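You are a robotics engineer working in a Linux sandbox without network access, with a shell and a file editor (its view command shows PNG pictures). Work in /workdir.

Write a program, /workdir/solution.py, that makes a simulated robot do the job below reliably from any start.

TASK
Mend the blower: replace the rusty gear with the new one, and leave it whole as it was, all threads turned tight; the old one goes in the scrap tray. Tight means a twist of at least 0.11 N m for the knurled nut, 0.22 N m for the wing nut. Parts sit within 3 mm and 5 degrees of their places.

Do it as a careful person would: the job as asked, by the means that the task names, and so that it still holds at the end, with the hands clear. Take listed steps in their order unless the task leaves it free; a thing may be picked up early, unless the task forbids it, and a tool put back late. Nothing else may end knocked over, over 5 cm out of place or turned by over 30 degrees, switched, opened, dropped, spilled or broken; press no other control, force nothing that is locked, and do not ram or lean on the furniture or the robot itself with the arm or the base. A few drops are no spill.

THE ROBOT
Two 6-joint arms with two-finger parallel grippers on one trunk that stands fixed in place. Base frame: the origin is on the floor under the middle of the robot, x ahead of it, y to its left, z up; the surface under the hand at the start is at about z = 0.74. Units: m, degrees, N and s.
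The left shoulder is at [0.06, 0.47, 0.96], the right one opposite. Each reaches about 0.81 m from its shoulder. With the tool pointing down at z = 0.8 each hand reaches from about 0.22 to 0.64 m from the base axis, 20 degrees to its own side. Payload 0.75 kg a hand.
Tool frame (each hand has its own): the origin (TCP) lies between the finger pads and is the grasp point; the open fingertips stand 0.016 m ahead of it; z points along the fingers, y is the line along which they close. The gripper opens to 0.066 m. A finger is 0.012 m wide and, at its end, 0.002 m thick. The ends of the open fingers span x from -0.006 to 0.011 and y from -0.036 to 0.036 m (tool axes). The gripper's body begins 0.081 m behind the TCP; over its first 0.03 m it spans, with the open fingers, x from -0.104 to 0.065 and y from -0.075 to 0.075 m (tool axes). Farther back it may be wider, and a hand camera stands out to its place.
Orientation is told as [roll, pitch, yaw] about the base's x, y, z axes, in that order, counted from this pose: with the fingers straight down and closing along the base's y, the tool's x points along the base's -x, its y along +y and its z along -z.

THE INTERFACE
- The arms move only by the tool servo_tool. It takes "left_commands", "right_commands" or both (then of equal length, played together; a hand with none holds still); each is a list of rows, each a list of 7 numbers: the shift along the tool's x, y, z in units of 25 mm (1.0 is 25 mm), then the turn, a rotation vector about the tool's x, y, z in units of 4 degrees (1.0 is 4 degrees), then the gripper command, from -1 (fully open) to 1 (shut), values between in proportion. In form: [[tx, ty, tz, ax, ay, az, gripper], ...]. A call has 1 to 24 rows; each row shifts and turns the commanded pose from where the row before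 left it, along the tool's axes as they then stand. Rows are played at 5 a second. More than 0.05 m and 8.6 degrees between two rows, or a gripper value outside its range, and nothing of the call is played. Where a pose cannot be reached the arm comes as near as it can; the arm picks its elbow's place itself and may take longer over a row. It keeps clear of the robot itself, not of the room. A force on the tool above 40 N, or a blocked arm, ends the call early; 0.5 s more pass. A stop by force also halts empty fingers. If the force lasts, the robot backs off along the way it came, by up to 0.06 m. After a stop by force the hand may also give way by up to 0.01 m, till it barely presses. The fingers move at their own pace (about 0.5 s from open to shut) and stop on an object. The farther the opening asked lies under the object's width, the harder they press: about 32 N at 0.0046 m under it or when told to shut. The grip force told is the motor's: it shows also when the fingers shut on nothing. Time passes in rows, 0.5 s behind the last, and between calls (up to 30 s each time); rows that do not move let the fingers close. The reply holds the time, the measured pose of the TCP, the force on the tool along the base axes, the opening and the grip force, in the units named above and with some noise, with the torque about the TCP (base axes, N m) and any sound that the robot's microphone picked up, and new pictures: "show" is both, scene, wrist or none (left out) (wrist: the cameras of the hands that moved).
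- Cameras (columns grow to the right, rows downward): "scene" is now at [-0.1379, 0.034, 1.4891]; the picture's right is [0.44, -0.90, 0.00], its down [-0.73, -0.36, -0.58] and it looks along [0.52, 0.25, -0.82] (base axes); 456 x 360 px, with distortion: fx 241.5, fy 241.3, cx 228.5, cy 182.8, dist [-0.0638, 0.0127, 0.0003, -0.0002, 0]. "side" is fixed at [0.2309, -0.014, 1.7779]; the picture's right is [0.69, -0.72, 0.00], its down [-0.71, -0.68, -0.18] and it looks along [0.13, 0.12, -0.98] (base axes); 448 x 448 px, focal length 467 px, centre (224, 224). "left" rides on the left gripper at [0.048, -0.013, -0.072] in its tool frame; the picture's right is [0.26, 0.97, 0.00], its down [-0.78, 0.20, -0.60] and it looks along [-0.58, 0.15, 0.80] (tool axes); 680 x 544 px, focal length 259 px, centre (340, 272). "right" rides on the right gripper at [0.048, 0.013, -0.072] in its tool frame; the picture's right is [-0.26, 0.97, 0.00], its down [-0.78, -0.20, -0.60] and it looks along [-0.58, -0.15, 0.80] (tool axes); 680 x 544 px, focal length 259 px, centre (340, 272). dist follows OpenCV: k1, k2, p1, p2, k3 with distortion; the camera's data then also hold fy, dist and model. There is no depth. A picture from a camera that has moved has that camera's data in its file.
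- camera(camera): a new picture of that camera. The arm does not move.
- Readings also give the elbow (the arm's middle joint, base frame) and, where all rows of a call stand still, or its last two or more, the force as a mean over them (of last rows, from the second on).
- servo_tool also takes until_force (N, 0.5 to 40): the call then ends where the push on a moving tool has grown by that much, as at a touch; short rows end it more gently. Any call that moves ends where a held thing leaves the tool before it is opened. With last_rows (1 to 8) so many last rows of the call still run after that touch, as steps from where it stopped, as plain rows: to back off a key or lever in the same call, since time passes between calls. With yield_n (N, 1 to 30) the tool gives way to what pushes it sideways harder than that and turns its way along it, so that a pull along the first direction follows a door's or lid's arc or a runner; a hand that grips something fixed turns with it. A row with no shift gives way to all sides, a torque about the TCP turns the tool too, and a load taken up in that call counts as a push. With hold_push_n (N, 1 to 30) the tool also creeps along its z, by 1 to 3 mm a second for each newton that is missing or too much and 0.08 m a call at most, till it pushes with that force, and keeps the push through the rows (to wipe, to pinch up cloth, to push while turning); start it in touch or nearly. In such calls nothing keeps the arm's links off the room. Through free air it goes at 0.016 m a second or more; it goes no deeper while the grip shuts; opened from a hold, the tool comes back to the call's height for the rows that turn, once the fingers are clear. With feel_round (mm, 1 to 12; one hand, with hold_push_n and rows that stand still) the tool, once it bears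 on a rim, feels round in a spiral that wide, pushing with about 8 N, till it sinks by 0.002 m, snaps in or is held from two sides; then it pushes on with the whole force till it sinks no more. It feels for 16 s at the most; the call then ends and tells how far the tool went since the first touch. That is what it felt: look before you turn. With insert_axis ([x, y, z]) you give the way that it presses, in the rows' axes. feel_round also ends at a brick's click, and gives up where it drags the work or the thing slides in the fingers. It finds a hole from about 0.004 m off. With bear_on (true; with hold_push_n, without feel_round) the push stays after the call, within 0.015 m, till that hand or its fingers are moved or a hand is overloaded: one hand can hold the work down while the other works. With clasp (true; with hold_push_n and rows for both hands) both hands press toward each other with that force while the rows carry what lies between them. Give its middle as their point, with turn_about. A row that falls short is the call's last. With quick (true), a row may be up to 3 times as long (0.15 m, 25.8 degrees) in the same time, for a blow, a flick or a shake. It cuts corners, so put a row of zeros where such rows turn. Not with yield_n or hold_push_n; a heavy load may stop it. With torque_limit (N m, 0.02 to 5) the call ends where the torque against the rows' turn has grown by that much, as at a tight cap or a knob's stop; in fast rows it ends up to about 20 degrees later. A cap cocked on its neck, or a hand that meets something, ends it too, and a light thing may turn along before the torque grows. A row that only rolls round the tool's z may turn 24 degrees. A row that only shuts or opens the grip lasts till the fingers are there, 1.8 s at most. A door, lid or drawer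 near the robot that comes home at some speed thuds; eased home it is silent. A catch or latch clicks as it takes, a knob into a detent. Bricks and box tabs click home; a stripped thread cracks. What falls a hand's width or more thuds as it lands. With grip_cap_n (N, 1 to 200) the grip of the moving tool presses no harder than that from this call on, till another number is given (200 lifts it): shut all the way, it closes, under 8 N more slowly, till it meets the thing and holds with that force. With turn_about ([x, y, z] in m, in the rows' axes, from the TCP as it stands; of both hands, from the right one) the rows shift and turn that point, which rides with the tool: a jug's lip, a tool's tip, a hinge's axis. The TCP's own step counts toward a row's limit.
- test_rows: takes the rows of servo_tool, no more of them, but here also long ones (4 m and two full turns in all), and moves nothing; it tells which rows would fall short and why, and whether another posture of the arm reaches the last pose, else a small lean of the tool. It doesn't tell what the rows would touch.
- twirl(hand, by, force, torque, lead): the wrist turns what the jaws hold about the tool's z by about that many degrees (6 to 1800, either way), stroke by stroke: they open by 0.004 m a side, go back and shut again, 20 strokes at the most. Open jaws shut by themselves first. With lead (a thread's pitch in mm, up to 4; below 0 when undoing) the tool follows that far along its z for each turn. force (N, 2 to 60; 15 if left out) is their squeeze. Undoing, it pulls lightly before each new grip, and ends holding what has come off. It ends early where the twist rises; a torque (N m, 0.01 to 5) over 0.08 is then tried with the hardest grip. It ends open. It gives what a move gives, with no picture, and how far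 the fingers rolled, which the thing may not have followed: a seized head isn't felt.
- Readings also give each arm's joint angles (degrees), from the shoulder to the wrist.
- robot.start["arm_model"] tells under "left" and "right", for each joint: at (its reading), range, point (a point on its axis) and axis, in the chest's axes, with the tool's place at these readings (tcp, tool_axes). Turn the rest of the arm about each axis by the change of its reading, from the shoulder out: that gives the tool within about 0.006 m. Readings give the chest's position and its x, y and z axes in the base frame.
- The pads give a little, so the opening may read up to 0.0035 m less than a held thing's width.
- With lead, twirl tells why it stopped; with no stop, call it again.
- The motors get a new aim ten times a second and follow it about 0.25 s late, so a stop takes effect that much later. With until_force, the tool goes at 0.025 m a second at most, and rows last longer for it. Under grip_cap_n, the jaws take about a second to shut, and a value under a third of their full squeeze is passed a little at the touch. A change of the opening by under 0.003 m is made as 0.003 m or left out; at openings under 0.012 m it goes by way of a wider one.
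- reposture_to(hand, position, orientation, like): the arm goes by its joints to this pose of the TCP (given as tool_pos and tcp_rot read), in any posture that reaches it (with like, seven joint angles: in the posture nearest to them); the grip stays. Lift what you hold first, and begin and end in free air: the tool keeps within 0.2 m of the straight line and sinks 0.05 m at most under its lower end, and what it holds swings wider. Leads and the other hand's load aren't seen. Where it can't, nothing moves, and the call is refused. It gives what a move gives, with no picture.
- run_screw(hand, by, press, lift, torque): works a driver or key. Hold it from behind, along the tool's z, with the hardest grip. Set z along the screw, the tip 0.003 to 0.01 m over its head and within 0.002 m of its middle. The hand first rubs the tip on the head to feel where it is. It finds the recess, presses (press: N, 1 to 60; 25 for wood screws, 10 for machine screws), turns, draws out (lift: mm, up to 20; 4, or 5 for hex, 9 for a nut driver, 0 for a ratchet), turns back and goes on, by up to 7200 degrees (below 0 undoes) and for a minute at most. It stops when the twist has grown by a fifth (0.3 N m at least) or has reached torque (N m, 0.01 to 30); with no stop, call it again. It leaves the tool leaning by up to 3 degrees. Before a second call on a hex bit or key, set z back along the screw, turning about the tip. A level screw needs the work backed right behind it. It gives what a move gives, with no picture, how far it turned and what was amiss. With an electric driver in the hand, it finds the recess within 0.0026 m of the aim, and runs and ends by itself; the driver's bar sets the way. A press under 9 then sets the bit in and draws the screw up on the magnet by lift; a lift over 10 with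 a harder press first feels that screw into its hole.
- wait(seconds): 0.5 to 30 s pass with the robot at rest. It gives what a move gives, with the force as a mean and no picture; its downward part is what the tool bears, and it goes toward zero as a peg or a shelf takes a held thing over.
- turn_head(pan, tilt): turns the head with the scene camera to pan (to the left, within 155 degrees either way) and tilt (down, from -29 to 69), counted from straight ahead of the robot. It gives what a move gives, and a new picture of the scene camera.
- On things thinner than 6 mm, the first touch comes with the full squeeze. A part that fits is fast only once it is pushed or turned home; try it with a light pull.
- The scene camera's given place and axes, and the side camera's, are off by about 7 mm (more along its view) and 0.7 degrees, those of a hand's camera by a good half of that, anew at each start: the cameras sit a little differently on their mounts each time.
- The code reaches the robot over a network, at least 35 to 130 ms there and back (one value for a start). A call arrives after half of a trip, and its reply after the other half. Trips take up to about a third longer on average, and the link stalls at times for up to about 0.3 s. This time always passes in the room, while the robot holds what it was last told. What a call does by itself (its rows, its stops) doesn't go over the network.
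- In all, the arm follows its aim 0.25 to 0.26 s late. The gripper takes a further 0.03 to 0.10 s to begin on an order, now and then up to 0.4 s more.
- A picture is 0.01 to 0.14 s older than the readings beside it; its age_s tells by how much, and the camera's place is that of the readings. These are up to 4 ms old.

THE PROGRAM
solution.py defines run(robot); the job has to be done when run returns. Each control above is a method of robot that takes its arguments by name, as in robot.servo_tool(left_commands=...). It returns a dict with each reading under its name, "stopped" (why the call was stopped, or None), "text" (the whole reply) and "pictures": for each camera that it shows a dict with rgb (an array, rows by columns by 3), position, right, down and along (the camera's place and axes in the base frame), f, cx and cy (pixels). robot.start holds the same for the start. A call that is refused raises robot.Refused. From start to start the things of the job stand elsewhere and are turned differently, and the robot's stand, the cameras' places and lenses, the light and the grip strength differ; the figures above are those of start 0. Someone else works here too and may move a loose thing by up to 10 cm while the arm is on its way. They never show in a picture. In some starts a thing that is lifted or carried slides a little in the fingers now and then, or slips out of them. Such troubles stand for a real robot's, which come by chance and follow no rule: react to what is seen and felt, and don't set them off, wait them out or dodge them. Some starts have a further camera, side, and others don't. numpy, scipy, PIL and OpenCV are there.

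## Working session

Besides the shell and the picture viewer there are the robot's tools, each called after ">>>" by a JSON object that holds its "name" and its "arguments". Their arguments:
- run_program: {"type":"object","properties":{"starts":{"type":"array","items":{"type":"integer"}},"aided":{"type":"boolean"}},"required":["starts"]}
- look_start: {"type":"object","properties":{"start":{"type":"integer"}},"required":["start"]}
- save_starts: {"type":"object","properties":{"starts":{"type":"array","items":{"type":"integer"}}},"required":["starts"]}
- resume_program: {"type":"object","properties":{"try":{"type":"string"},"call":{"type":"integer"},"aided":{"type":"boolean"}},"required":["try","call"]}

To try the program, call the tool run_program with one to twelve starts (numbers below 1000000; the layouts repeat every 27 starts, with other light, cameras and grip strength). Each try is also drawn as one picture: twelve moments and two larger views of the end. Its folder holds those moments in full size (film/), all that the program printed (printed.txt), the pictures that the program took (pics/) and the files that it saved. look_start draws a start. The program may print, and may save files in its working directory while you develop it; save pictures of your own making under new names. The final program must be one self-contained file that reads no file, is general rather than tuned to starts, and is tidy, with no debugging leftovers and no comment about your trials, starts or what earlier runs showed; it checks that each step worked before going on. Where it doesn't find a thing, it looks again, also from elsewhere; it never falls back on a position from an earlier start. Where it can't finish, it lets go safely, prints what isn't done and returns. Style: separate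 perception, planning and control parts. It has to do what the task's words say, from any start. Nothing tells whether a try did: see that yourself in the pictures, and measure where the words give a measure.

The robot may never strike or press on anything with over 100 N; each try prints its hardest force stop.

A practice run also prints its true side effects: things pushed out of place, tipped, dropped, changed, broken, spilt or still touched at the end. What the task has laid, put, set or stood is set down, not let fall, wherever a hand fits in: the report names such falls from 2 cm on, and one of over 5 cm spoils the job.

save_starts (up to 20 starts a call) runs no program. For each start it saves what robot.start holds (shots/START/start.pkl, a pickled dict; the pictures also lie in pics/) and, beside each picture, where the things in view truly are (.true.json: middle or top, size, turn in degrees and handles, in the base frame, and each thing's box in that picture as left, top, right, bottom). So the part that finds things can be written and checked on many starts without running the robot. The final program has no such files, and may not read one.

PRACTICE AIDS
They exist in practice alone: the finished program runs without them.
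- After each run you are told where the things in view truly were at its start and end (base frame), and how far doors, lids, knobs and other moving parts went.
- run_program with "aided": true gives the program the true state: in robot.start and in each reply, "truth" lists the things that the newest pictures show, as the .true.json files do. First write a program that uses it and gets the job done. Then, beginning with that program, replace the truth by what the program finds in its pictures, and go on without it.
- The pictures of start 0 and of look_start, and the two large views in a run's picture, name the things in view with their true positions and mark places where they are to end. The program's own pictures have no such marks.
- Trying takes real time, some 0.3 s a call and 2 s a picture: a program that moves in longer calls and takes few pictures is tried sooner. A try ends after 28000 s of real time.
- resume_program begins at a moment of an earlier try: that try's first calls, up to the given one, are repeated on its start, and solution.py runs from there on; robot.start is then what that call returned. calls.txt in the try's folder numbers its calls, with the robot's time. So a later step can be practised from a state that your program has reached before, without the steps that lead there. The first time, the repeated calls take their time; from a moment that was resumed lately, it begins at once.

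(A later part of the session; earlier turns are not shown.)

```bash
cd /workdir; cat src/40_plan* src/50_control*
```

```text
# ======================================================================================
# Planning
# ======================================================================================

SWIVEL_LIMIT = 170.0
UPRIGHT_REACH, FAR_REACH, DECK_EDGE = 595.0, 650.0, 200.0
SEARCH_OFFSETS = np.vstack([(0, 0), ring(0.6, 4), ring(1.0, 4, start=45)])


def choose_arm(arms, housing, part):
    """The arm that does a part: the one nearest to the blower, unless the part's seat is too far for it."""
    main = min(arms, key=lambda arm: arm.chain.distance(housing[:3, 3]))
    if part.seat is None and part.place is None:
        return main
    point = part.place[:3, 3] if part.seat is None else apply(housing, part.seat[:3, 3])
    return min(arms, key=lambda arm: max(arm.chain.distance(point), UPRIGHT_REACH) - 10 * (arm is main))


def lies_in_tray(part, tray):
    return bool((np.abs(apply(inverse(tray.place), part.place[:3, 3])[:2]) < (45, 25)).all())


def obstacle_points(calibration, parts, table, but=None):
    bodies = [(HOUSING, calibration.housing)] + [(part.shape, part.frame(calibration)) for part in parts
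                                                 if part is not but and part.place is not None and not part.holder]
    return np.vstack([apply(frame, np.vstack([shape.points[::3], shape.corners[::3]])) for shape, frame in bodies]
                     + [table.leaflet_points()])


def off_pads(points):
    """How far points (in the tool's frame) lie outside the fingers' outline, as seen along the jaws; below 0 inside."""
    x, back = points[:, 0], FINGERTIP - points[:, 2]
    return np.max([-2 - 0.35 * back - x, x - 7.9 - 0.21 * back, -back, back - 51], axis=0)


def finger_room(points, inner, outer):
    """The least distance of points (in the tool's frame) from the fingers, as these go from one opening to another."""
    y, back = np.abs(points[:, 1]), FINGERTIP - points[:, 2]
    return float(np.max([off_pads(points), inner / 2 - y, y - outer / 2 - 1.9 - 0.42 * back], axis=0).min(initial=100))


def clearance(tool, gap, obstacles):
    """The least distance between the gripper and the obstacle points, but for those on the tool's axis or at its tips."""
    boxes = np.array([[(-30, gap / 2 + 5, -81), (24, gap / 2 + 28, -35)],
                      [(24, 0, -110), (75, 40, -58)], [(-104, 0, -250), (65, 75, -81)]])
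    points = apply(inverse(tool), obstacles)
    points = points[(points[:, 2] < 10) & (np.abs(np.linalg.norm(points[:, :2], axis=1) - 100) < 86)]
    points[:, 1] = np.abs(points[:, 1])
    outside = np.maximum(np.maximum(boxes[:, 0] - points[:, None], points[:, None] - boxes[:, 1]), 0)
    return float(np.linalg.norm(outside, axis=2).min(initial=finger_room(points, gap, gap)))


def merit(arm, tool, gap, obstacles):
    """How well a pose suits an arm: room round the gripper, little rolling, and level jaws where it must lean."""
    swivel, leaning = arm.chain.swivel(tool), arm.chain.reachable(tool)
    slant = math.degrees(math.asin(abs(leaning[2, 1])))
    return min(clearance(leaning, gap, obstacles), 20) - 0.015 * abs(swivel - arm.swivel) - slant \
        - 100 * (abs(swivel) > SWIVEL_LIMIT - 6)


def grip_pose(part, frame, heading):
    """The tool's pose for gripping a part that lies at this pose; flat sides set the heading up to a half turn."""
    if part.period >= 180:
        heading += wrap(yaw_of(frame) - heading, 180)
    return tool_at(apply(frame, (0, 0, part.grip.z)), heading)


def choose_grip(arm, part, obstacles):
    """The heading to grip a part with, such that it can also be put on its seat."""
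    frame, seat = part.frame(arm.calibration), arm.calibration.housing @ part.seat

    def worth(angle):
        value = merit(arm, grip_pose(part, frame, yaw_of(frame) + angle), part.grip.gap, obstacles)
        if part.period == 360:
            at_seat = arm.chain.swivel(grip_pose(part, seat, yaw_of(seat) + angle))
            value -= 100 * (abs(at_seat) > SWIVEL_LIMIT - 6)
        return value

    return yaw_of(frame) + max(range(0, 360, 180 if part.period >= 180 else 15), key=worth)


def choose_yaw(arm, part, frame, obstacles):
    """Of the poses that equal this one for the held part, the one that suits the arm best."""
    frames = [frame @ upright(0, 0, 0, yaw) for yaw in range(0, 360, part.period or 15)]
    return max(frames, key=lambda option: merit(arm, option @ inverse(part.place), part.grip.gap, obstacles))


def ground_room(tool, gap, floor):
    """How far the fingertips stay above the floor (a height for each point), and the rest of the gripper beyond a margin."""
    corners = [(-2, gap / 2 + 2, FINGERTIP), (7.9, gap / 2 + 2, FINGERTIP), (-104, 75, -81), (65, 75, -81), (75, 40, -58)]
    points = apply(tool, np.vstack([corners, np.multiply(corners, (1, -1, 1))]))
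    return float((points[:, 2] - floor(points) - np.tile([0, 0, 10, 10, 6], 2)).min())


def stance(part, place):
    """The tool's pose over the origin at which a part, held at this place, stands as upright as the gripper can lean."""
    top = TOOL_DOWN @ place[:3, 2]
    for lean in np.linspace(min(tilt_of(TOOL_DOWN @ place[:3, :3]), 48), 0, 13):
        tool = part.resting(turn(unit(np.cross(top, UP)) * lean) @ TOOL_DOWN @ place[:3, :3]) @ inverse(place)
        if abs(tool[2, 1]) < 0.42 and ground_room(tool, FULL_OPENING, lambda _: 0.0) > -3:
            break
    return tool


def holds_of(part):
    """A tipped part's holds in the base frame, each with what speaks against it; the last ones just span it."""
    for spin in range(0, 360, part.period if part.period > 90 else 15):
        frame = part.place @ upright(0, 0, 0, spin)
        for point, line, width in part.holds:
            if abs((line := frame[:3, :3] @ line)[2]) < 0.6:
                yield Hold(apply(frame, point), line, width), 50 * abs(line[2]) + 0.3 * norm(point - part.middle)
    corners, middle = apply(part.place, part.shape.corners), apply(part.place, part.middle)
    for line in at_height(ring(1, 18)[:9], 0):
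        along = (corners - middle) @ line
        point = np.r_[(middle + line * (along.min() + along.max()) / 2)[:2], corners[:, 2].min() + 4]
        if np.ptp(along) < FULL_OPENING - 8:
            yield Hold(point, line, np.ptp(along)), 70


# The tool's pose for taking a tipped part, the point of the part that it pinches, and the opening to come with.
Pinch = namedtuple('Pinch', 'tool point gap')


def approaches(part, tried):
    """The ways to come at a tipped part with level jaws, cheapest first: cost, the tool's pose and the hold."""
    options = []
    for (hold, cost), half_turn, lean in product(holds_of(part), (-90, 90), range(-45, 46, 9)):
        heading = math.degrees(math.atan2(hold.line[1], hold.line[0])) + half_turn
        axes = tool_at((0, 0, 0), heading)[:3, :3] @ turn((0, lean, 0))
        tool = pose(hold.point - axes @ (3, 0, FINGERTIP - 5), axes)
        place = inverse(tool) @ part.place
        cost += max(tilt_of(stance(part, place) @ place) - 12, 0) + 0.2 * abs(lean)
        options.append((cost + 20 * sum(norm(difference(tool, other)) < 20 for other in tried), tool, hold))
    return sorted(options, key=lambda option: option[0])


def choose_pinch(arm, part, obstacles, tried):
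    """The way to take a tipped part from which it is best stood up, unlike the tool's poses tried before; None if there is none."""
    own = apply(part.place, np.vstack([part.shape.points, part.shape.corners])[::2])
    near = np.vstack([own, obstacles[np.linalg.norm(obstacles[:, :2] - own[:, :2].mean(axis=0), axis=1) < part.radius + 70]])
    passed = np.vstack([near - UP * height for height in (0, 4, 8, 13, 19, 26, 35, 45)])
    around = np.vstack([obstacles[::2] - UP * height for height in (0, 30, 60)])
    floor, least, best = partial(ground, housing=arm.calibration.housing), math.inf, None
    for cost, first, hold in approaches(part, tried):
        if cost >= least or (cost := cost + arm.chain.strain(first)) >= least:
            continue
        ends = hold.point + np.outer((-0.5, 0.5), hold.line) * hold.width
        for aside, deeper, gap in product((0, -3, 3), (0, 3, 8), (min(hold.width + 16, FULL_OPENING), FULL_OPENING)):
            tool = first @ pose((aside, 0, deeper))
            tool = raised(tool, max(1 - ground_room(tool, gap, floor), 0))
            bite = -off_pads(apply(inverse(tool), ends)).max()
            if bite < -0.5:
                continue
            beside = apply(inverse(tool), near)
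            beside = beside[np.abs(beside[:, 1]) > hold.width / 2 + 1.5]
            room = min(finger_room(beside, 0, gap), finger_room(apply(inverse(tool), passed), gap, gap))
            total = cost + 5 * max(4 - room, 0) + 3 * max(6 - bite, 0) + gap / 20
            if room > 0.5 and total < least and clearance(tool, gap, around) > 0.5:
                least, best = total, Pinch(tool, apply(inverse(part.place), hold.point), gap)
    return best


def spare_room(table, room, part, middles, yaws):
    """The gap that would be left round a part with its middle at each of these places on the table."""
    length, radius = np.ptp(part.shape.corners[:, :2], axis=0) / 2
    spine = np.linspace(radius - length, length - radius, 2 + int(max(length - radius, 0) / 7))
    along = np.stack([np.cos(np.radians(yaws)), np.sin(np.radians(yaws))], axis=-1)
    return room[table.cells(middles[:, None, :2] + spine[:, None] * along[:, None])].min(axis=1) - radius


def choose_parking(arm, taker, part, table, obstacles):
    """A pose on the bare table for the held part, if possible one from where the taker (an arm) can pick it up."""
    room, tool = table.room(obstacles), stance(part, part.place)
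    spots = table.points[(room.ravel() > 20) & (table.points[:, 0] > DECK_EDGE + 100)]
    seat = apply(arm.calibration.housing, part.seat[:3, 3])
    cost = np.linalg.norm(spots[:, :2] - seat[:2], axis=1) / 100
    for chain in (arm.chain, taker.chain):
        distance = chain.distance(spots)
        cost += np.maximum(np.abs(distance - 390) - 70, 0) / 80 + np.maximum(distance - 580, 0) / 8
    options = []
    for swivel in range(-150, 151, 30):
        headings = arm.chain.bearing(spots) + swivel
        spare = spare_room(table, room, part, spots, headings + yaw_of(tool @ part.place))
        slant = np.maximum(arm.chain.distance(spots) - 580, 0) * abs(math.sin(math.radians(swivel)))
        total = cost + np.maximum(45 - spare, 0) / 5 + abs(swivel - arm.swivel) / 200 + slant / 10 + 0.5 * (abs(swivel) > 120)
        fits = (spare > 12) & (arm.chain.distance(spots) < 615)
        options += zip(total[fits], spots[fits], headings[fits])
    for _, spot, heading in sorted(options, key=lambda option: option[0])[:1500]:
        there = upright(*spot, heading) @ tool
        if tilt_of(tool) > 170 or arm.chain.strain(there) < 4:
            if clearance(arm.chain.reachable(there), FULL_OPENING if part.tipped else part.grip.gap, obstacles) > 15:
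                return there @ part.place
    return None


def lookouts(chain):
    """Poses from which a hand camera sees the arm's side of the table."""
    side = np.sign(chain.shoulder[1])
    return [tool_at((x, side * y, 1050), side * heading)
            for x, y, heading in ((300, 420, 0), (300, 200, -10), (400, 400, -80), (400, 300, 80), (450, 560, -60))]


def vantage(chain, point, height, swivel=0.0):
    """A pose at that height from which the hand camera sees a point, as near over it as the arm easily gets."""
    bearing, distance = chain.bearing(point), np.clip(chain.distance(point) - 20, 240, 560 - 0.3 * height)
    position = chain.shoulder[:2] + distance * np.array([math.cos(math.radians(bearing)), math.sin(math.radians(bearing))])
    return tool_at((*position, TABLE_TOP + height), bearing + swivel)


def shows_well(tool, point):
    """Whether a point lies in the hand camera's picture and not behind a finger."""
    x, y, z = apply(inverse(tool), point)
    return -0.45 * z < x < 0.45 * z and (abs(y) < 0.2 * z or x > 0.05 * z)


# ======================================================================================
# Control
# ======================================================================================

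class Trouble(Exception):
    """A step did not work."""


class Arm:
    """One arm. Poses given to it are true poses of the tool; it makes up for offsets and joint friction."""

    def __init__(self, robot, side):
        self.robot, self.side, self.chain = robot, side, Chain(robot.start, side)
        self.calibration, self.load, self.gap, self.aim_known = None, None, FULL_OPENING, False
        self.senses, self.home = np.zeros(6), tool_at(self.chain.shoulder * (0, 1, 0) + (330, 0, 1070), 0)
        self.read(robot.start)
        self.aim = self.joints

    def read(self, reply):
        def reading(name):
            return np.asarray(reply[f'{self.side}_{name}'], float)

        rotation = Rotation.from_euler('xyz', reading('tcp_rot'), degrees=True).as_matrix() @ TOOL_DOWN
        self.told = pose(reading('tool_pos') * 1000, rotation)
        self.joints = self.chain.solve(self.told, reading('joint angles')[Chain.JOINTS])
        self.force, self.torque = reading('wrist_force'), reading('wrist_torque')
        self.opening, self.squeeze = 1000 * float(reading('opening')), float(reading('finger_force'))
        self.reply = reply
        frame, slopes = self.chain.motion(self.joints)
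        wrist = apply(frame, self.chain.wrist)
        self.moments = (np.degrees(slopes[:3]).T + np.cross(slopes[3:].T, wrist - frame[:3, 3]))[:3] @ self.force / 1000
        self.reach = norm((wrist - self.chain.shoulder)[:2]) / 1000

    @property
    def push(self):
        """The downward push of the tool in newtons, beyond the friction of a sinking shoulder."""
        return -(self.moments[1] + 0.6) / self.reach - 1.5

    @property
    def pull(self):
        """The upward pull, beyond the friction of a rising shoulder."""
        return (self.moments[1] - 1.1) / self.reach - 3.2

    @property
    def tool(self):
        return self.calibration.tool(self.joints)

    @property
    def tip(self):
        """The point that is steered, as a pose in the tool's frame: the foot of the load, if there is one."""
        return pose(self.load.place[:3, 3]) if self.load else np.eye(4)

    @property
    def swivel(self):
        return -self.chain.roll_sign * self.joints[5]

    @property
    def stop(self):
        """Why the last call was stopped; empty if it was not."""
        return self.reply['stopped'] or ''

    def heading_for(self, point, swivel):
        """The heading of the tool over a point at which the wrist is rolled so far."""
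        heading = self.chain.bearing(point)
        return heading + swivel + self.chain.roll_sign * self.joints_for(tool_at(point, heading))[5]

    def joints_for(self, tool):
        joints = self.calibration.joints_for(tool, self.chain.guess(tool))
        joints[5] = wrap(joints[5])
        return joints

    def leads(self, joints, senses):
        """How far the aim of each joint has to lead it for it to turn in these senses (-1 to 1)."""
        reach = norm((apply(self.chain.forward(joints), self.chain.wrist) - self.chain.shoulder)[:2]) / 1000
        forward = np.array([0.14, 0.35 - 1.3 * reach, 0.1, 0.1, 0.3, 0.15])
        backward = np.array([-0.15, -0.45 - 4.0 * reach, -0.75, -0.1, -0.2, -0.2])
        return (forward + backward) / 2 + senses * (forward - backward) / 2

    def reposture(self, told):
        """Goes through free air to a pose as the readings tell it, by a call that makes the commanded pose known."""
        angles = Rotation.from_matrix(told[:3, :3] @ TOOL_DOWN).as_euler('xyz', degrees=True)
        like = np.insert(self.chain.solve(told, self.joints * (1, 1, 1, 1, 1, told is not self.home)), 2, 0)
        self.read(self.robot.reposture_to(hand=self.side, position=(told[:3, 3] / 1000).tolist(),
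                                          orientation=angles.tolist(), like=like.tolist()))
        self.aim, self.aim_known = self.chain.solve(told, self.joints), not self.stop

    def play(self, aims, **options):
        """Plays one row for each aim (six joint angles). False if the robot stopped short."""
        for first in range(0, len(aims), 24):
            rows, last = [], self.chain.forward(self.aim)
            for aim in aims[first:first + 24]:
                following = self.chain.forward(aim)
                step, last = inverse(last) @ following, following
                rows.append([*(step[:3, 3] / 25), *(turn_vector(step) / 4), 1 - 2 * self.gap / FULL_OPENING])
            self.read(self.robot.servo_tool(**{f'{self.side}_commands': np.array(rows).tolist()}, **options))
            if self.stop or 'out of reach' in self.reply['text']:
                self.aim, self.aim_known = self.joints, False
                return False
            self.aim = aims[first:first + 24][-1]
        return True

    def ramp(self, first, aim, shift=30.0, angle=7.5):
        """Aims that lead from the first to this one, with the tool on a straight line."""
        change = aim - first
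        start, *_, end = frames = [self.chain.forward(first + share * change) for share in np.linspace(0, 1, 7)]
        swing = 6 * max(norm(difference(*pair)[3:]) for pair in zip(frames, frames[1:]))
        count = max(1, math.ceil(max(norm(end[:3, 3] - start[:3, 3]) / shift, swing / angle)))
        aims = []
        for share in np.arange(1, count) / count:
            guess = first + share * change
            position = start[:3, 3] + share * (end[:3, 3] - start[:3, 3])
            aims.append(self.chain.solve(pose(position, self.chain.forward(guess)[:3, :3]), guess))
        return aims + [aim]

    def step(self, target):
        """One short move toward the target. Sideways errors are taken up by the stiff joints alone."""
        frame, slopes = self.chain.motion(self.joints, self.tip)
        error = difference(self.chain.forward(self.joints_for(target)) @ self.tip, frame)
        outward = unit(np.r_[(frame[:3, 3] - self.chain.shoulder)[:2], 0])
        error[:3] -= 0.3 * (error[:3] @ outward) * outward
        wanted = np.zeros(6)
        wanted[2] = np.linalg.solve(slopes, error * (0, 0, 1, 0, 0, 0))[2] * np.clip((self.joints[2] - 40) / 15, 0, 1)
        wanted[[0, 1, 4]] = np.linalg.solve(slopes[:3, [0, 1, 4]], error[:3] - slopes[:3, 2] * wanted[2])
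        wanted *= min(1.0, 8 / max(np.abs(wanted).max(), 1e-9))
        wanted[5] = (error[5] - slopes[5] @ wanted) / slopes[5, 5]
        lead = self.aim - self.joints
        turning = np.abs(wanted) > (0.03, 0.12, 0.25, np.inf, np.inf, 0.3)
        senses = np.where(turning, np.sign(wanted), self.senses)
        edge = self.leads(self.joints, senses * (0.6, 0.75, 0.7, 0, 0, 1))
        jumps = turning & ((senses != self.senses) | (np.arange(6) == 0)) & (senses * (edge - lead) > 0)
        if jumps[1]:
            lead[4] = self.leads(self.joints, -0.7 * senses[1])[4]
        lead[jumps], self.senses = edge[jumps], senses
        wanted[5] *= turning[5]
        start, pan = self.joints + lead, self.joints[0]
        done = self.play((self.ramp(self.aim, start) if jumps[1] else []) + self.ramp(start, start + wanted, 8, 6))
        if not self.aim_known and abs(self.joints[0] - pan) > 0.1:
            self.aim = np.r_[self.joints[0] + self.leads(self.joints, np.sign(self.joints[0] - pan))[0], self.aim[1:]]
        return done

    def miss(self, target):
        return difference(target @ self.tip, self.tool @ self.tip)

    def travel(self, target, shift=30.0):
        """Moves on a straight line, by so many millimetres a row; it ends within a few of the target."""
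        goal = self.joints_for(self.chain.reachable(target, self.tip))
        if (goal < self.chain.limits[:, 0] - 2).any() or (goal > self.chain.limits[:, 1] + 2).any():
            raise Trouble(f'the {self.side} arm cannot reach where it should go')
        self.senses = np.where(np.abs(goal - self.joints) > 0.4, np.sign(goal - self.joints), 0)
        start = self.joints + self.leads(self.joints, self.senses)
        if not self.play(self.ramp(self.aim, start) + self.ramp(start, goal + self.leads(goal, self.senses), shift)):
            raise Trouble(f'the {self.side} arm was stopped on its way')

    def rise(self, height, shift=10.0):
        self.travel(raised(self.tool, height), shift)

    def settle(self, target, tolerance, slack=1.0):
        """Steps until the tool is within tolerance of the target sideways, and within slack in height."""
        for _ in range(8):
            miss = self.miss(target)
            if norm(miss[:2]) < tolerance and abs(miss[2]) < slack and abs(miss[5]) < 1.5 * tolerance:
                return True
            if self.push > 12:
                break
            self.step(target if abs(miss[2]) > slack / 2 else raised(target, -miss[2]))
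        return False

    def lower(self, target, beyond=0.0, force=5.0, stride=2.5):
        """Sinks to the target in ever shorter steps, and so far beyond it. False if something bears the tool before."""
        for _ in range(50):
            height = -self.miss(target)[2]
            if height < 0.7 - beyond:
                return True
            if not self.step(raised(target, max(height - max(0.45 * height, stride), -beyond))):
                return False
            if self.push > force * (1 if height + self.miss(target)[2] < 0.5 else 2):
                return False
        return False

    def lift(self, height, force=5.0, stride=2.5):
        """Rises in short steps. False if something holds the tool back."""
        target = raised(self.tool, height)
        for _ in range(30):
            left = self.miss(target)[2]
            if left < 1.5:
                return True
            if not self.step(raised(target, min(0.0, stride - left))):
                return False
            if self.pull > force and left - self.miss(target)[2] < 0.5:
                return False
        return False

    def ease(self, push=None):
        """Takes the strain off the joints, or leaves only a downward push of so many newtons."""
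        self.senses = np.zeros(6)
        lead = self.leads(self.joints, self.senses)
        if push is not None:
            lead[1:3] = self.leads(self.joints, np.array([0, 1, 0, 0, 0, 0]))[1:3] + push * self.reach * np.array([0.21, 0.05])
        self.play(self.ramp(self.aim, self.joints + lead))

    def feel_round(self):
        """Circles under a light push until a load that bears on a rim slips in, and pushes it on."""
        self.ease(2)
        self.play([self.aim] * 2, hold_push_n=2, feel_round=3)
        self.aim, self.aim_known = self.joints, False
        self.ease()

    def spin(self, swivel, rate=24.0, **options):
        """Rolls the wrist alone, by so many degrees a row. False if it was stopped."""
        change = np.r_[np.zeros(5), -self.chain.roll_sign * swivel - self.aim[5]]
        count = max(1, math.ceil(abs(change[5]) / rate + 1e-6))
        return self.play([self.aim + change * row / count for row in range(1, count + 1)], **options)

    def grip(self, gap):
        self.gap = float(np.clip(gap, 0, FULL_OPENING))
        self.play([self.aim] * 2)
```

```bash
cd /workdir; cat src/55_skills*
```

```text
class Fitter:
    """Finds, picks, sets down and mounts parts, with one arm at a time."""

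    def __init__(self, robot):
        self.robot, self.parts, self.table = robot, job_parts(), TableMap()
        self.arms = [Arm(robot, side) for side in ('left', 'right')]
        self.arm, self.housing, self.fallen, self.pinches_tried = None, None, None, []

    @property
    def held(self):
        return self.arm.load

    def frame(self, part):
        return part.frame(self.arm.calibration)

    def obstacles(self, but=None):
        return obstacle_points(self.arm.calibration, self.parts.values(), self.table, but)

    def look(self):
        picture = Picture(self.robot.camera(camera=self.arm.side)['pictures'][self.arm.side])
        return View(self.arm, picture, list(self.parts.values()))

    def watch(self):
        """A view of the blower, from which the hand's place beside it has been learnt."""
        for _ in range(2):
            if (view := self.look()).sight_housing():
                self.housing = self.arm.calibration.housing
                return view
        raise Trouble('the blower is not where it was')

    def survey(self):
        """Clears the head camera's view and looks with it for the blower, the new gear and the tray."""
        for arm in self.arms:
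            arm.reposture(arm.home)
        blower = [(HOUSING, np.eye(4))] + [(part.shape, part.place) for part in self.parts.values() if part.mounted]
        for pan, tilt in ((5, 55), (35, 55), (-30, 55), (5, 40)):
            picture = Picture(self.robot.turn_head(pan=pan, tilt=tilt)['pictures']['scene'])
            if self.housing is None:
                self.housing = spot(picture, blower, 360, 8)
            missing = [part for part in self.parts.values() if part.place is None]
            for part in missing if self.housing is not None else []:
                part.place = spot(picture, [(part.shape, np.eye(4))], part.period, 6,
                                  [(shape, self.housing @ place) for shape, place in blower])
            if self.housing is not None and all(part.place is not None for part in missing):
                break
        if self.housing is None:
            raise Trouble('the blower was not found')

    def use(self, arm):
        """Lets this arm take over; the other one goes home."""
        if arm is not self.arm:
            if self.arm:
                self.go_home()
            self.arm = arm
        if arm.calibration is None:
            self.calibrate()

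    def go_home(self):
        if self.arm.calibration:
            self.carry(self.arm.home)
        self.arm.reposture(self.arm.home)

    def calibrate(self):
        """Learns the working arm's errors from its fingers and the blower, and maps its side of the table."""
        arm = self.arm
        arm.grip(FULL_OPENING)
        picture = Picture(self.robot.camera(camera=arm.side)['pictures'][arm.side])
        arm.calibration = Calibration(arm.chain, inverse(arm.told) @ picture.told, self.housing)
        views = [View(arm, picture, list(self.parts.values()))]
        fingers_seen, sightings = views[0].sight_fingers(), 0
        for height, swivel in ((300, 0), (250, 55), (230, -45), (215, 10), (280, -80), (260, 90), (240, -15)):
            arm.travel(vantage(arm.chain, arm.calibration.housing[:3, 3], height if sightings else 300, swivel))
            views.append(self.look())
            fingers_seen = fingers_seen or views[-1].sight_fingers()
            sightings += views[-1].sight_housing()
            if sightings == 4:
                break
        if sightings < 3 or not fingers_seen:
            arm.calibration = None
            raise Trouble(f'the {arm.side} hand camera could not make out the blower and the fingers')
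        self.housing = arm.calibration.housing
        for view in views:
            self.table.update(view)

    def cruise(self):
        """The height at which the hand and its load clear everything on the table."""
        corners = apply(self.held.place, self.held.shape.corners) if self.held else np.zeros((1, 3))
        hang = (np.linalg.norm(corners, axis=1) if self.held and self.held.tipped else corners[:, 2]).max()
        return TABLE_TOP + (HANDLE_TOP if self.parts['crank'].mounted else POST_TOP) + 25 + max(hang, FINGERTIP)

    def go_up(self):
        """Rises into free air."""
        arm = self.arm
        if arm.tool[2, 3] < self.cruise() - 8:
            arm.rise(self.cruise() - arm.tool[2, 3], 20)
        if not arm.aim_known:
            arm.reposture(arm.told)

    def carry(self, target):
        """Goes up, across and down to the target."""
        arm, cruise = self.arm, self.cruise()
        if norm(arm.miss(target)[:2]) > 30 or norm(arm.miss(target)[3:]) > 20:
            self.go_up()
            if target[2, 3] < cruise - 4:
                arm.travel(raised(target, cruise - target[2, 3]))
        arm.travel(target, 20)
        self.check_hold()

    def check_hold(self):
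        """Notices that the held part has left the fingers, or that they have come to hold it by a thinner place."""
        arm, part = self.arm, self.held
        if not part or arm.opening > max(part.width - 5, 2):
            return
        arm.grip(0)
        x, y, z = apply(inverse(arm.calibration.housing) @ arm.tool, (0, 0, FINGERTIP))
        if arm.opening > 2 and (math.hypot(x, y) > 130 or z > POST_TOP + 5):
            part.width, part.tipped = arm.opening, True
            raise Trouble(f'the {part.name} has slid in the fingers')
        frame, self.fallen = self.frame(part), part
        self.release(upright(*frame[:2, 3], TABLE_TOP, yaw_of(frame)))
        raise Trouble(f'the {part.name} slipped out of the fingers')

    def hover(self, point, heights, swivels):
        """A view of a point from the best of these heights over the table and swivels."""
        arm, obstacles = self.arm, self.obstacles()
        self.carry(max((vantage(arm.chain, point, height, swivel) for height in heights for swivel in swivels),
                       key=lambda tool: merit(arm, tool, FULL_OPENING, obstacles) + 30 * shows_well(tool, point) - tool[2, 3] / 12))
        return self.look()

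    def look_closely(self, part, reach):
        """Hovers over a loose part's place; true if it is seen there. A tipped one is looked at from two sides."""
        if not part.tipped:
            heights = (130, 170, 215) if part.grip else (190, 215)
            return self.hover(part.place[:3, 3], heights, range(-150, 151, 30)).sight_loose(part, reach)
        point = apply(part.place, part.middle)
        point[2] = ground(point, self.housing)
        views = [self.hover(point, (135, 175, 215), swivels) for swivels in ((-50, -80, -110), (50, 80, 110))]
        return Recogniser(views, part).recognise(point)

    def find(self, part):
        """Looks for a loose part where it was last seen, from higher up, and then all over this arm's side."""
        chain, last, misses = self.arm.chain, part.place, []

        def allowed(points):
            fresh = np.all([np.linalg.norm(points[:, :2] - miss, axis=1) > 20 for miss in misses], axis=0)
            by_blower = np.linalg.norm(points[:, :2] - self.housing[:2, 3], axis=1) < 150
            return fresh & (by_blower | (self.table.distance(points) < part.radius + 15))

        self.arm.grip(0 if self.held else FULL_OPENING)
        if last is not None and not part.tipped and self.look_closely(part, 24):
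            return True
        near = [vantage(chain, last[:3, 3], 240, swivel) for swivel in (-70, 70, 0)] if last is not None else []
        for index, tool in enumerate(near + lookouts(chain)):
            self.carry(tool)
            self.table.update(view := self.look())
            centre, reach = (last[:3, 3], 130 + 80 * part.tipped) if index < len(near) else (apply(tool, (-40, 0, 0)), 280)
            if view.search(part, centre, reach, allowed):
                misses.append(apply(part.place, part.middle)[:2])
                if self.look_closely(part, 30):
                    return True
            part.place = last
        return False

    def locate(self, part, arm):
        """Finds a loose part, and ends with an arm that reaches it: the given one, if that does."""
        def order():
            point = (self.housing if part.place is None else part.place)[:3, 3]
            return sorted(self.arms, key=lambda other: max(other.chain.distance(point), FAR_REACH) - (other is arm))

        for seeker in order():
            self.use(seeker)
            if self.find(part):
                break
        else:
            part.tipped = bool(part.holds)
            raise Trouble(f'the {part.name} was not found')
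        if order()[0] is not self.arm:
            self.use(order()[0])
            if not self.find(part):
                raise Trouble(f'the {part.name} was not found again')

    def sight(self, part):
        """Looks at a part that is about to be gripped, or has just been let go."""
        if part.tipped:
            found = self.look().sight(part, 2, 2.5, (5, 5, 5))
        elif not part.mounted:
            found = self.look().sight_loose(part, 8)
        elif part is self.parts['crank']:
            turns = [(0, tilt, yaw) for tilt in (0, 3, 6) for yaw in range(-12, 13, 3)]
            part.place = upright(*part.place[:3, 3], yaw_of(part.place))
            found = self.watch().sight(part, (0.8, 0.8, 1.5), 3, turns=turns)
        else:
            found = self.watch().sight(part, (0.5, 0.5, 2), 2) or part is self.parts['rusty']
        if not found:
            raise Trouble(f'the {part.name} is not where it was')

    def close_in(self, part, target, gap, height):
        """Brings the open fingers down round a part from that height, looking at it on the way; target gives their pose."""
        arm = self.arm
        arm.grip(gap)
        self.carry(raised(target(), height))
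        self.sight(part)
        arm.lower(raised(target(), 4))
        self.sight(part)
        arm.lower(target())
        arm.settle(target(), 0.8, 1.3)
        if norm(arm.miss(target())[:3]) > 3:
            raise Trouble(f'the hand did not get down to the {part.name}')

    def grasp(self, part):
        """Takes an upright part by its usual grip."""
        heading = choose_grip(self.arm, part, self.obstacles(part))
        self.close_in(part, lambda: self.arm.chain.reachable(grip_pose(part, self.frame(part), heading)), part.grip.gap, 35)
        self.close_on(part)
        self.take(part)

    def pinch(self, part):
        """Takes a tipped part by whichever of its holds serves best."""
        pinch = choose_pinch(self.arm, part, self.obstacles(part), self.pinches_tried)
        if pinch is None:
            raise Trouble(f'the {part.name} lies where the fingers cannot take it')
        self.pinches_tried.append(pinch.tool)
        planned = apply(part.place, pinch.point)
        height = apply(part.place, part.shape.corners)[:, 2].max() - planned[2] + 25
        self.close_in(part, lambda: pose(apply(part.place, pinch.point) - planned) @ pinch.tool, pinch.gap, height)
        self.arm.grip(0)
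        if self.arm.opening < 2:
            raise Trouble(f'the fingers missed the {part.name}')
        self.take(part, pinch.point)

    def close_on(self, part):
        self.arm.grip(0)
        if abs(self.arm.opening - part.grip.width) > 2.5:
            part.tipped = not part.mounted
            raise Trouble(f'the fingers did not close on the {part.name} as they should')

    def take(self, part, point=None):
        """Notes that the fingers hold a part, with this point of it (else that of its usual grip) midway between them."""
        place = inverse(self.arm.tool) @ self.frame(part)
        place[1, 3] -= apply(place, (0, 0, part.grip.z - 12) if point is None else point)[1]
        part.place, part.width, part.holder, part.mounted, self.arm.load = place, self.arm.opening, self.arm, False, part

    def release(self, place, mounted=False):
        self.held.place, self.held.mounted, self.held.holder, self.arm.load = place, mounted, None, None

    def release_on_pins(self):
        """Notes that the held part stays on its pins, at the height and turn that it has now."""
        place = inverse(self.arm.calibration.housing) @ self.frame(self.held)
        self.release(upright(*self.held.seat[:2, 3], place[2, 3], yaw_of(place)), True)

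    def sight_held(self, view):
        self.check_hold()
        if not view.sight_held(self.held) and not self.look().sight_held(self.held):
            raise Trouble(f'the {self.held.name} cannot be made out in the fingers')

    def stand_up(self, part, arm):
        """Finds a loose part. While it lies tipped, it is picked up and set down as upright as the hand can lean."""
        for _ in range(5):
            self.locate(part, arm)
            if not part.tipped:
                return
            self.pinch(part)
            self.arm.rise(15, 5)
            self.park(arm)
        raise Trouble(f'the {part.name} cannot be stood up')

    def fetch(self, part, arm):
        """Gets a loose part straight into this arm's fingers, if need be by setting it down nearer first."""
        for _ in range(3):
            self.stand_up(part, arm)
            self.grasp(part)
            self.arm.rise(15, 5)
            self.sight_held(self.look())
            if self.arm is arm and tilt_of(TOOL_DOWN @ part.place[:3, :3]) < 4:
                return
            self.park(arm)
        raise Trouble(f'the {part.name} does not sit straight in the fingers')

    def pull_off(self):
        """Lifts the held part off its pins. False if it sticks."""
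        arm, part = self.arm, self.held
        free = TABLE_TOP + part.gates[0] + 6
        if not arm.lift(5, 16):
            return False
        arm.rise(max(free + 10 - self.frame(part)[2, 3], 0), 5)
        self.check_hold()
        return arm.lift(free - self.frame(part)[2, 3], 16)

    def take_off(self, part):
        self.grasp(part)
        if not self.pull_off():
            raise Trouble(f'the {part.name} does not come off')

    def let_go(self, on_pins=False):
        """Opens the fingers round the held part where it stands, and lifts them clear."""
        arm, part = self.arm, self.held
        arm.ease()
        if on_pins:
            self.release_on_pins()
        else:
            self.release(upright(*self.frame(part)[:3, 3], yaw_of(self.frame(part))))
        arm.grip(FULL_OPENING if part.tipped else part.grip.gap)
        arm.rise(35)

    def set_down(self, frame):
        """Stands the held part at a pose, feeling for the ground."""
        arm, part = self.arm, self.held
        margin = 35 if part.tipped else 20
        self.carry(raised(frame @ inverse(part.place), margin))
        self.look().sight_held(part)
        self.check_hold()
        lowest, floor = (apply(at, part.shape.corners)[:, 2].min() for at in (self.frame(part), frame))
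        target = raised(arm.tool, floor - lowest)
        if arm.lower(target, margin - 6) or arm.miss(target)[2] < -12 and not part.tipped:
            part.tipped = True
            raise Trouble(f'the {part.name} did not come to stand')
        self.check_hold()
        part.tipped |= tilt_of(self.frame(part)) > 12
        self.let_go()
        if not part.tipped:
            self.look().sight_loose(part)

    def park(self, taker=None):
        """Puts the held part on a bare spot of the table, from where the taker (an arm) can pick it up."""
        arm, part = self.arm, self.held
        self.go_up()
        self.check_hold()
        if not self.look().sight_held(part) or tilt_of(TOOL_DOWN @ part.place[:3, :3]) > 30:
            part.tipped = True
        for _ in range(4):
            frame = choose_parking(arm, taker or arm, part, self.table, self.obstacles())
            if frame is None:
                break
            above = frame @ inverse(part.place)
            self.carry(raised(above, self.cruise() - above[2, 3]))
            self.table.update(self.look())
            room = self.table.room(self.obstacles())
            if spare_room(self.table, room, part, apply(frame, [part.middle]), np.array([yaw_of(frame)]))[0] > 5:
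                return self.set_down(frame)
        raise Trouble(f'there is no room on the table for the {part.name}')

    def over_seat(self, goal, height):
        """The tool's pose with the held part over its goal (in the housing's frame), at a height above the table."""
        return self.arm.calibration.housing @ raised(goal, height - goal[2, 3]) @ inverse(self.held.place)

    def straighten(self, goal, height):
        """Leans the tool so that a part that has swung in the fingers stands upright again."""
        if tilt_of(TOOL_DOWN @ self.held.place[:3, :3]) > 9:
            raise Trouble(f'the {self.held.name} has swung round in the fingers')
        if tilt_of(self.frame(self.held)) > 2.5:
            self.arm.travel(self.over_seat(goal, height), 5)

    def line_up(self, goal, height):
        """Brings the held part over its pins, checked by a picture taken there."""
        self.straighten(goal, max(self.height(self.held), height + 3))
        self.arm.lower(self.over_seat(goal, height))
        for _ in range(3):
            self.sight_held(self.watch())
            miss = self.arm.miss(self.over_seat(goal, height))
            if norm(miss[:2]) < 0.5 and abs(miss[5]) * self.held.radius < 35:
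                break
            self.arm.settle(self.over_seat(goal, height), 0.35, 4)

    def come_over(self, goal):
        """Carries the held part to above its pins, upright."""
        for height in (22, 10):
            self.carry(self.over_seat(goal, self.held.gates[0] + height))
            self.sight_held(self.watch())

    def height(self, part, x=0.0):
        """How high above the table a part's foot is, at a place along it."""
        return apply(self.frame(part), (x, 0, 0))[2] - self.arm.calibration.housing[2, 3]

    def past(self, gate):
        """Whether the held part has gone well over the pins that end at this height."""
        pins = [POST_X] if gate > STUD_TOP else STUD_XS
        holes = np.subtract(pins, BRIDGE_X) if self.held is self.parts['bridge'] else [0]
        return max(self.height(self.held, x) for x in holes) < gate - 2.5

    def pass_gate(self, goal, gate):
        """Lowers the held part past the top of a pin. Where it bears on that, it is lifted and tried again beside
        it; a part that goes on a single pin feels round first."""
        arm, part = self.arm, self.held
        for offset in SEARCH_OFFSETS:
            aside = pose((*offset, 0)) @ goal
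            self.line_up(aside, gate + 3.5)
            passed = arm.lower(self.over_seat(aside, gate - 5), 0, 4, 2)
            if not passed and part is not self.parts['bridge']:
                arm.feel_round()
            self.sight_held(self.watch())
            if self.past(gate):
                return self.straighten(goal, self.height(part))
            arm.lift(gate + 5 - self.height(part), 16)
        raise Trouble(f'the {part.name} does not go onto its pins')

    def put_on(self, part, fitting_turn=0.0):
        """Lowers the held part over its pins onto its seat. It goes on turned by the fitting turn, and is turned back."""
        arm, housing, seat = self.arm, self.arm.calibration.housing, part.seat[2, 3]
        final = inverse(housing) @ choose_yaw(arm, part, housing @ part.seat, self.obstacles())
        goal = final @ upright(0, 0, 0, fitting_turn)
        self.come_over(goal)
        for gate in part.gates[len(part.gates) > 1:]:
            self.pass_gate(goal, gate)
        if self.height(part) > seat + 16:
            arm.travel(self.over_seat(goal, seat + 12), 5)
        arm.lower(self.over_seat(goal, seat), 5)
        if abs(fitting_turn) > 1:
            arm.spin(arm.swivel - fitting_turn, 4)
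        self.sight_held(self.watch())
        if self.height(part) > seat + 2.5:
            raise Trouble(f'the {part.name} does not go down onto its seat')
        self.let_go(True)
        self.sight(part)

    def square_turn(self, arm):
        """Looks closely at the mounted wheel, and gives the angle at which its square stands."""
        self.use(arm)
        wheel = self.parts['wheel']
        point = apply(self.frame(wheel), (0, 0, wheel.grip.z + 45))
        arm.grip(FULL_OPENING)
        self.carry(tool_at(point, arm.chain.bearing(point) + np.clip(arm.swivel, -150, 150)))
        self.sight(wheel)
        return wrap(yaw_of(wheel.place), 90)

    def recover(self):
        """Leaves the hand empty and in free air, and finds a part that has fallen."""
        arm = self.arm
        if arm is None or arm.calibration is None:
            return
        try:
            self.check_hold()
        except Trouble as trouble:
            print(f'Trouble: {trouble}.')
        if part := self.held:
            place = inverse(arm.calibration.housing) @ self.frame(part)
            on_pins = norm((place - part.seat)[:2, 3]) < 8 and place[2, 3] < part.gates[0] + 2
            if on_pins and not self.pull_off():
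                self.let_go(True)
            else:
                self.park()
        arm.grip(max(arm.gap, arm.opening + 12 * (arm.gap == 0)))
        self.go_up()
        if self.fallen:
            self.find_fallen(self.fallen)
            self.fallen = None

    def find_fallen(self, part):
        """Looks for a part that has slipped out of the fingers, first on its pins; anywhere else it is stood up."""
        last, seat = part.place, apply(self.arm.calibration.housing, part.seat[:3, 3])
        if norm(last[:2, 3] - seat[:2]) < 30:
            self.arm.grip(FULL_OPENING)
            self.carry(vantage(self.arm.chain, seat, self.cruise() - TABLE_TOP, np.clip(self.arm.swivel, -150, 150)))
            view, yaw = self.watch(), yaw_of(last) - yaw_of(self.arm.calibration.housing)
            part.place = upright(*part.seat[:2, 3], part.seat[2, 3] + 7 * bool(part.tight), yaw)
            part.mounted, part.tipped = True, False
            turns = [(0, 0, angle) for angle in range(-45, 46, 5)] if part.period else [(0, 0, 0)]
            if view.sight(part, (0.5, 0.5, 2), 3, (0, 0, 6), turns):
                return
            part.place, part.mounted = last, False
        part.tipped = True
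        self.stand_up(part, self.arm)
```

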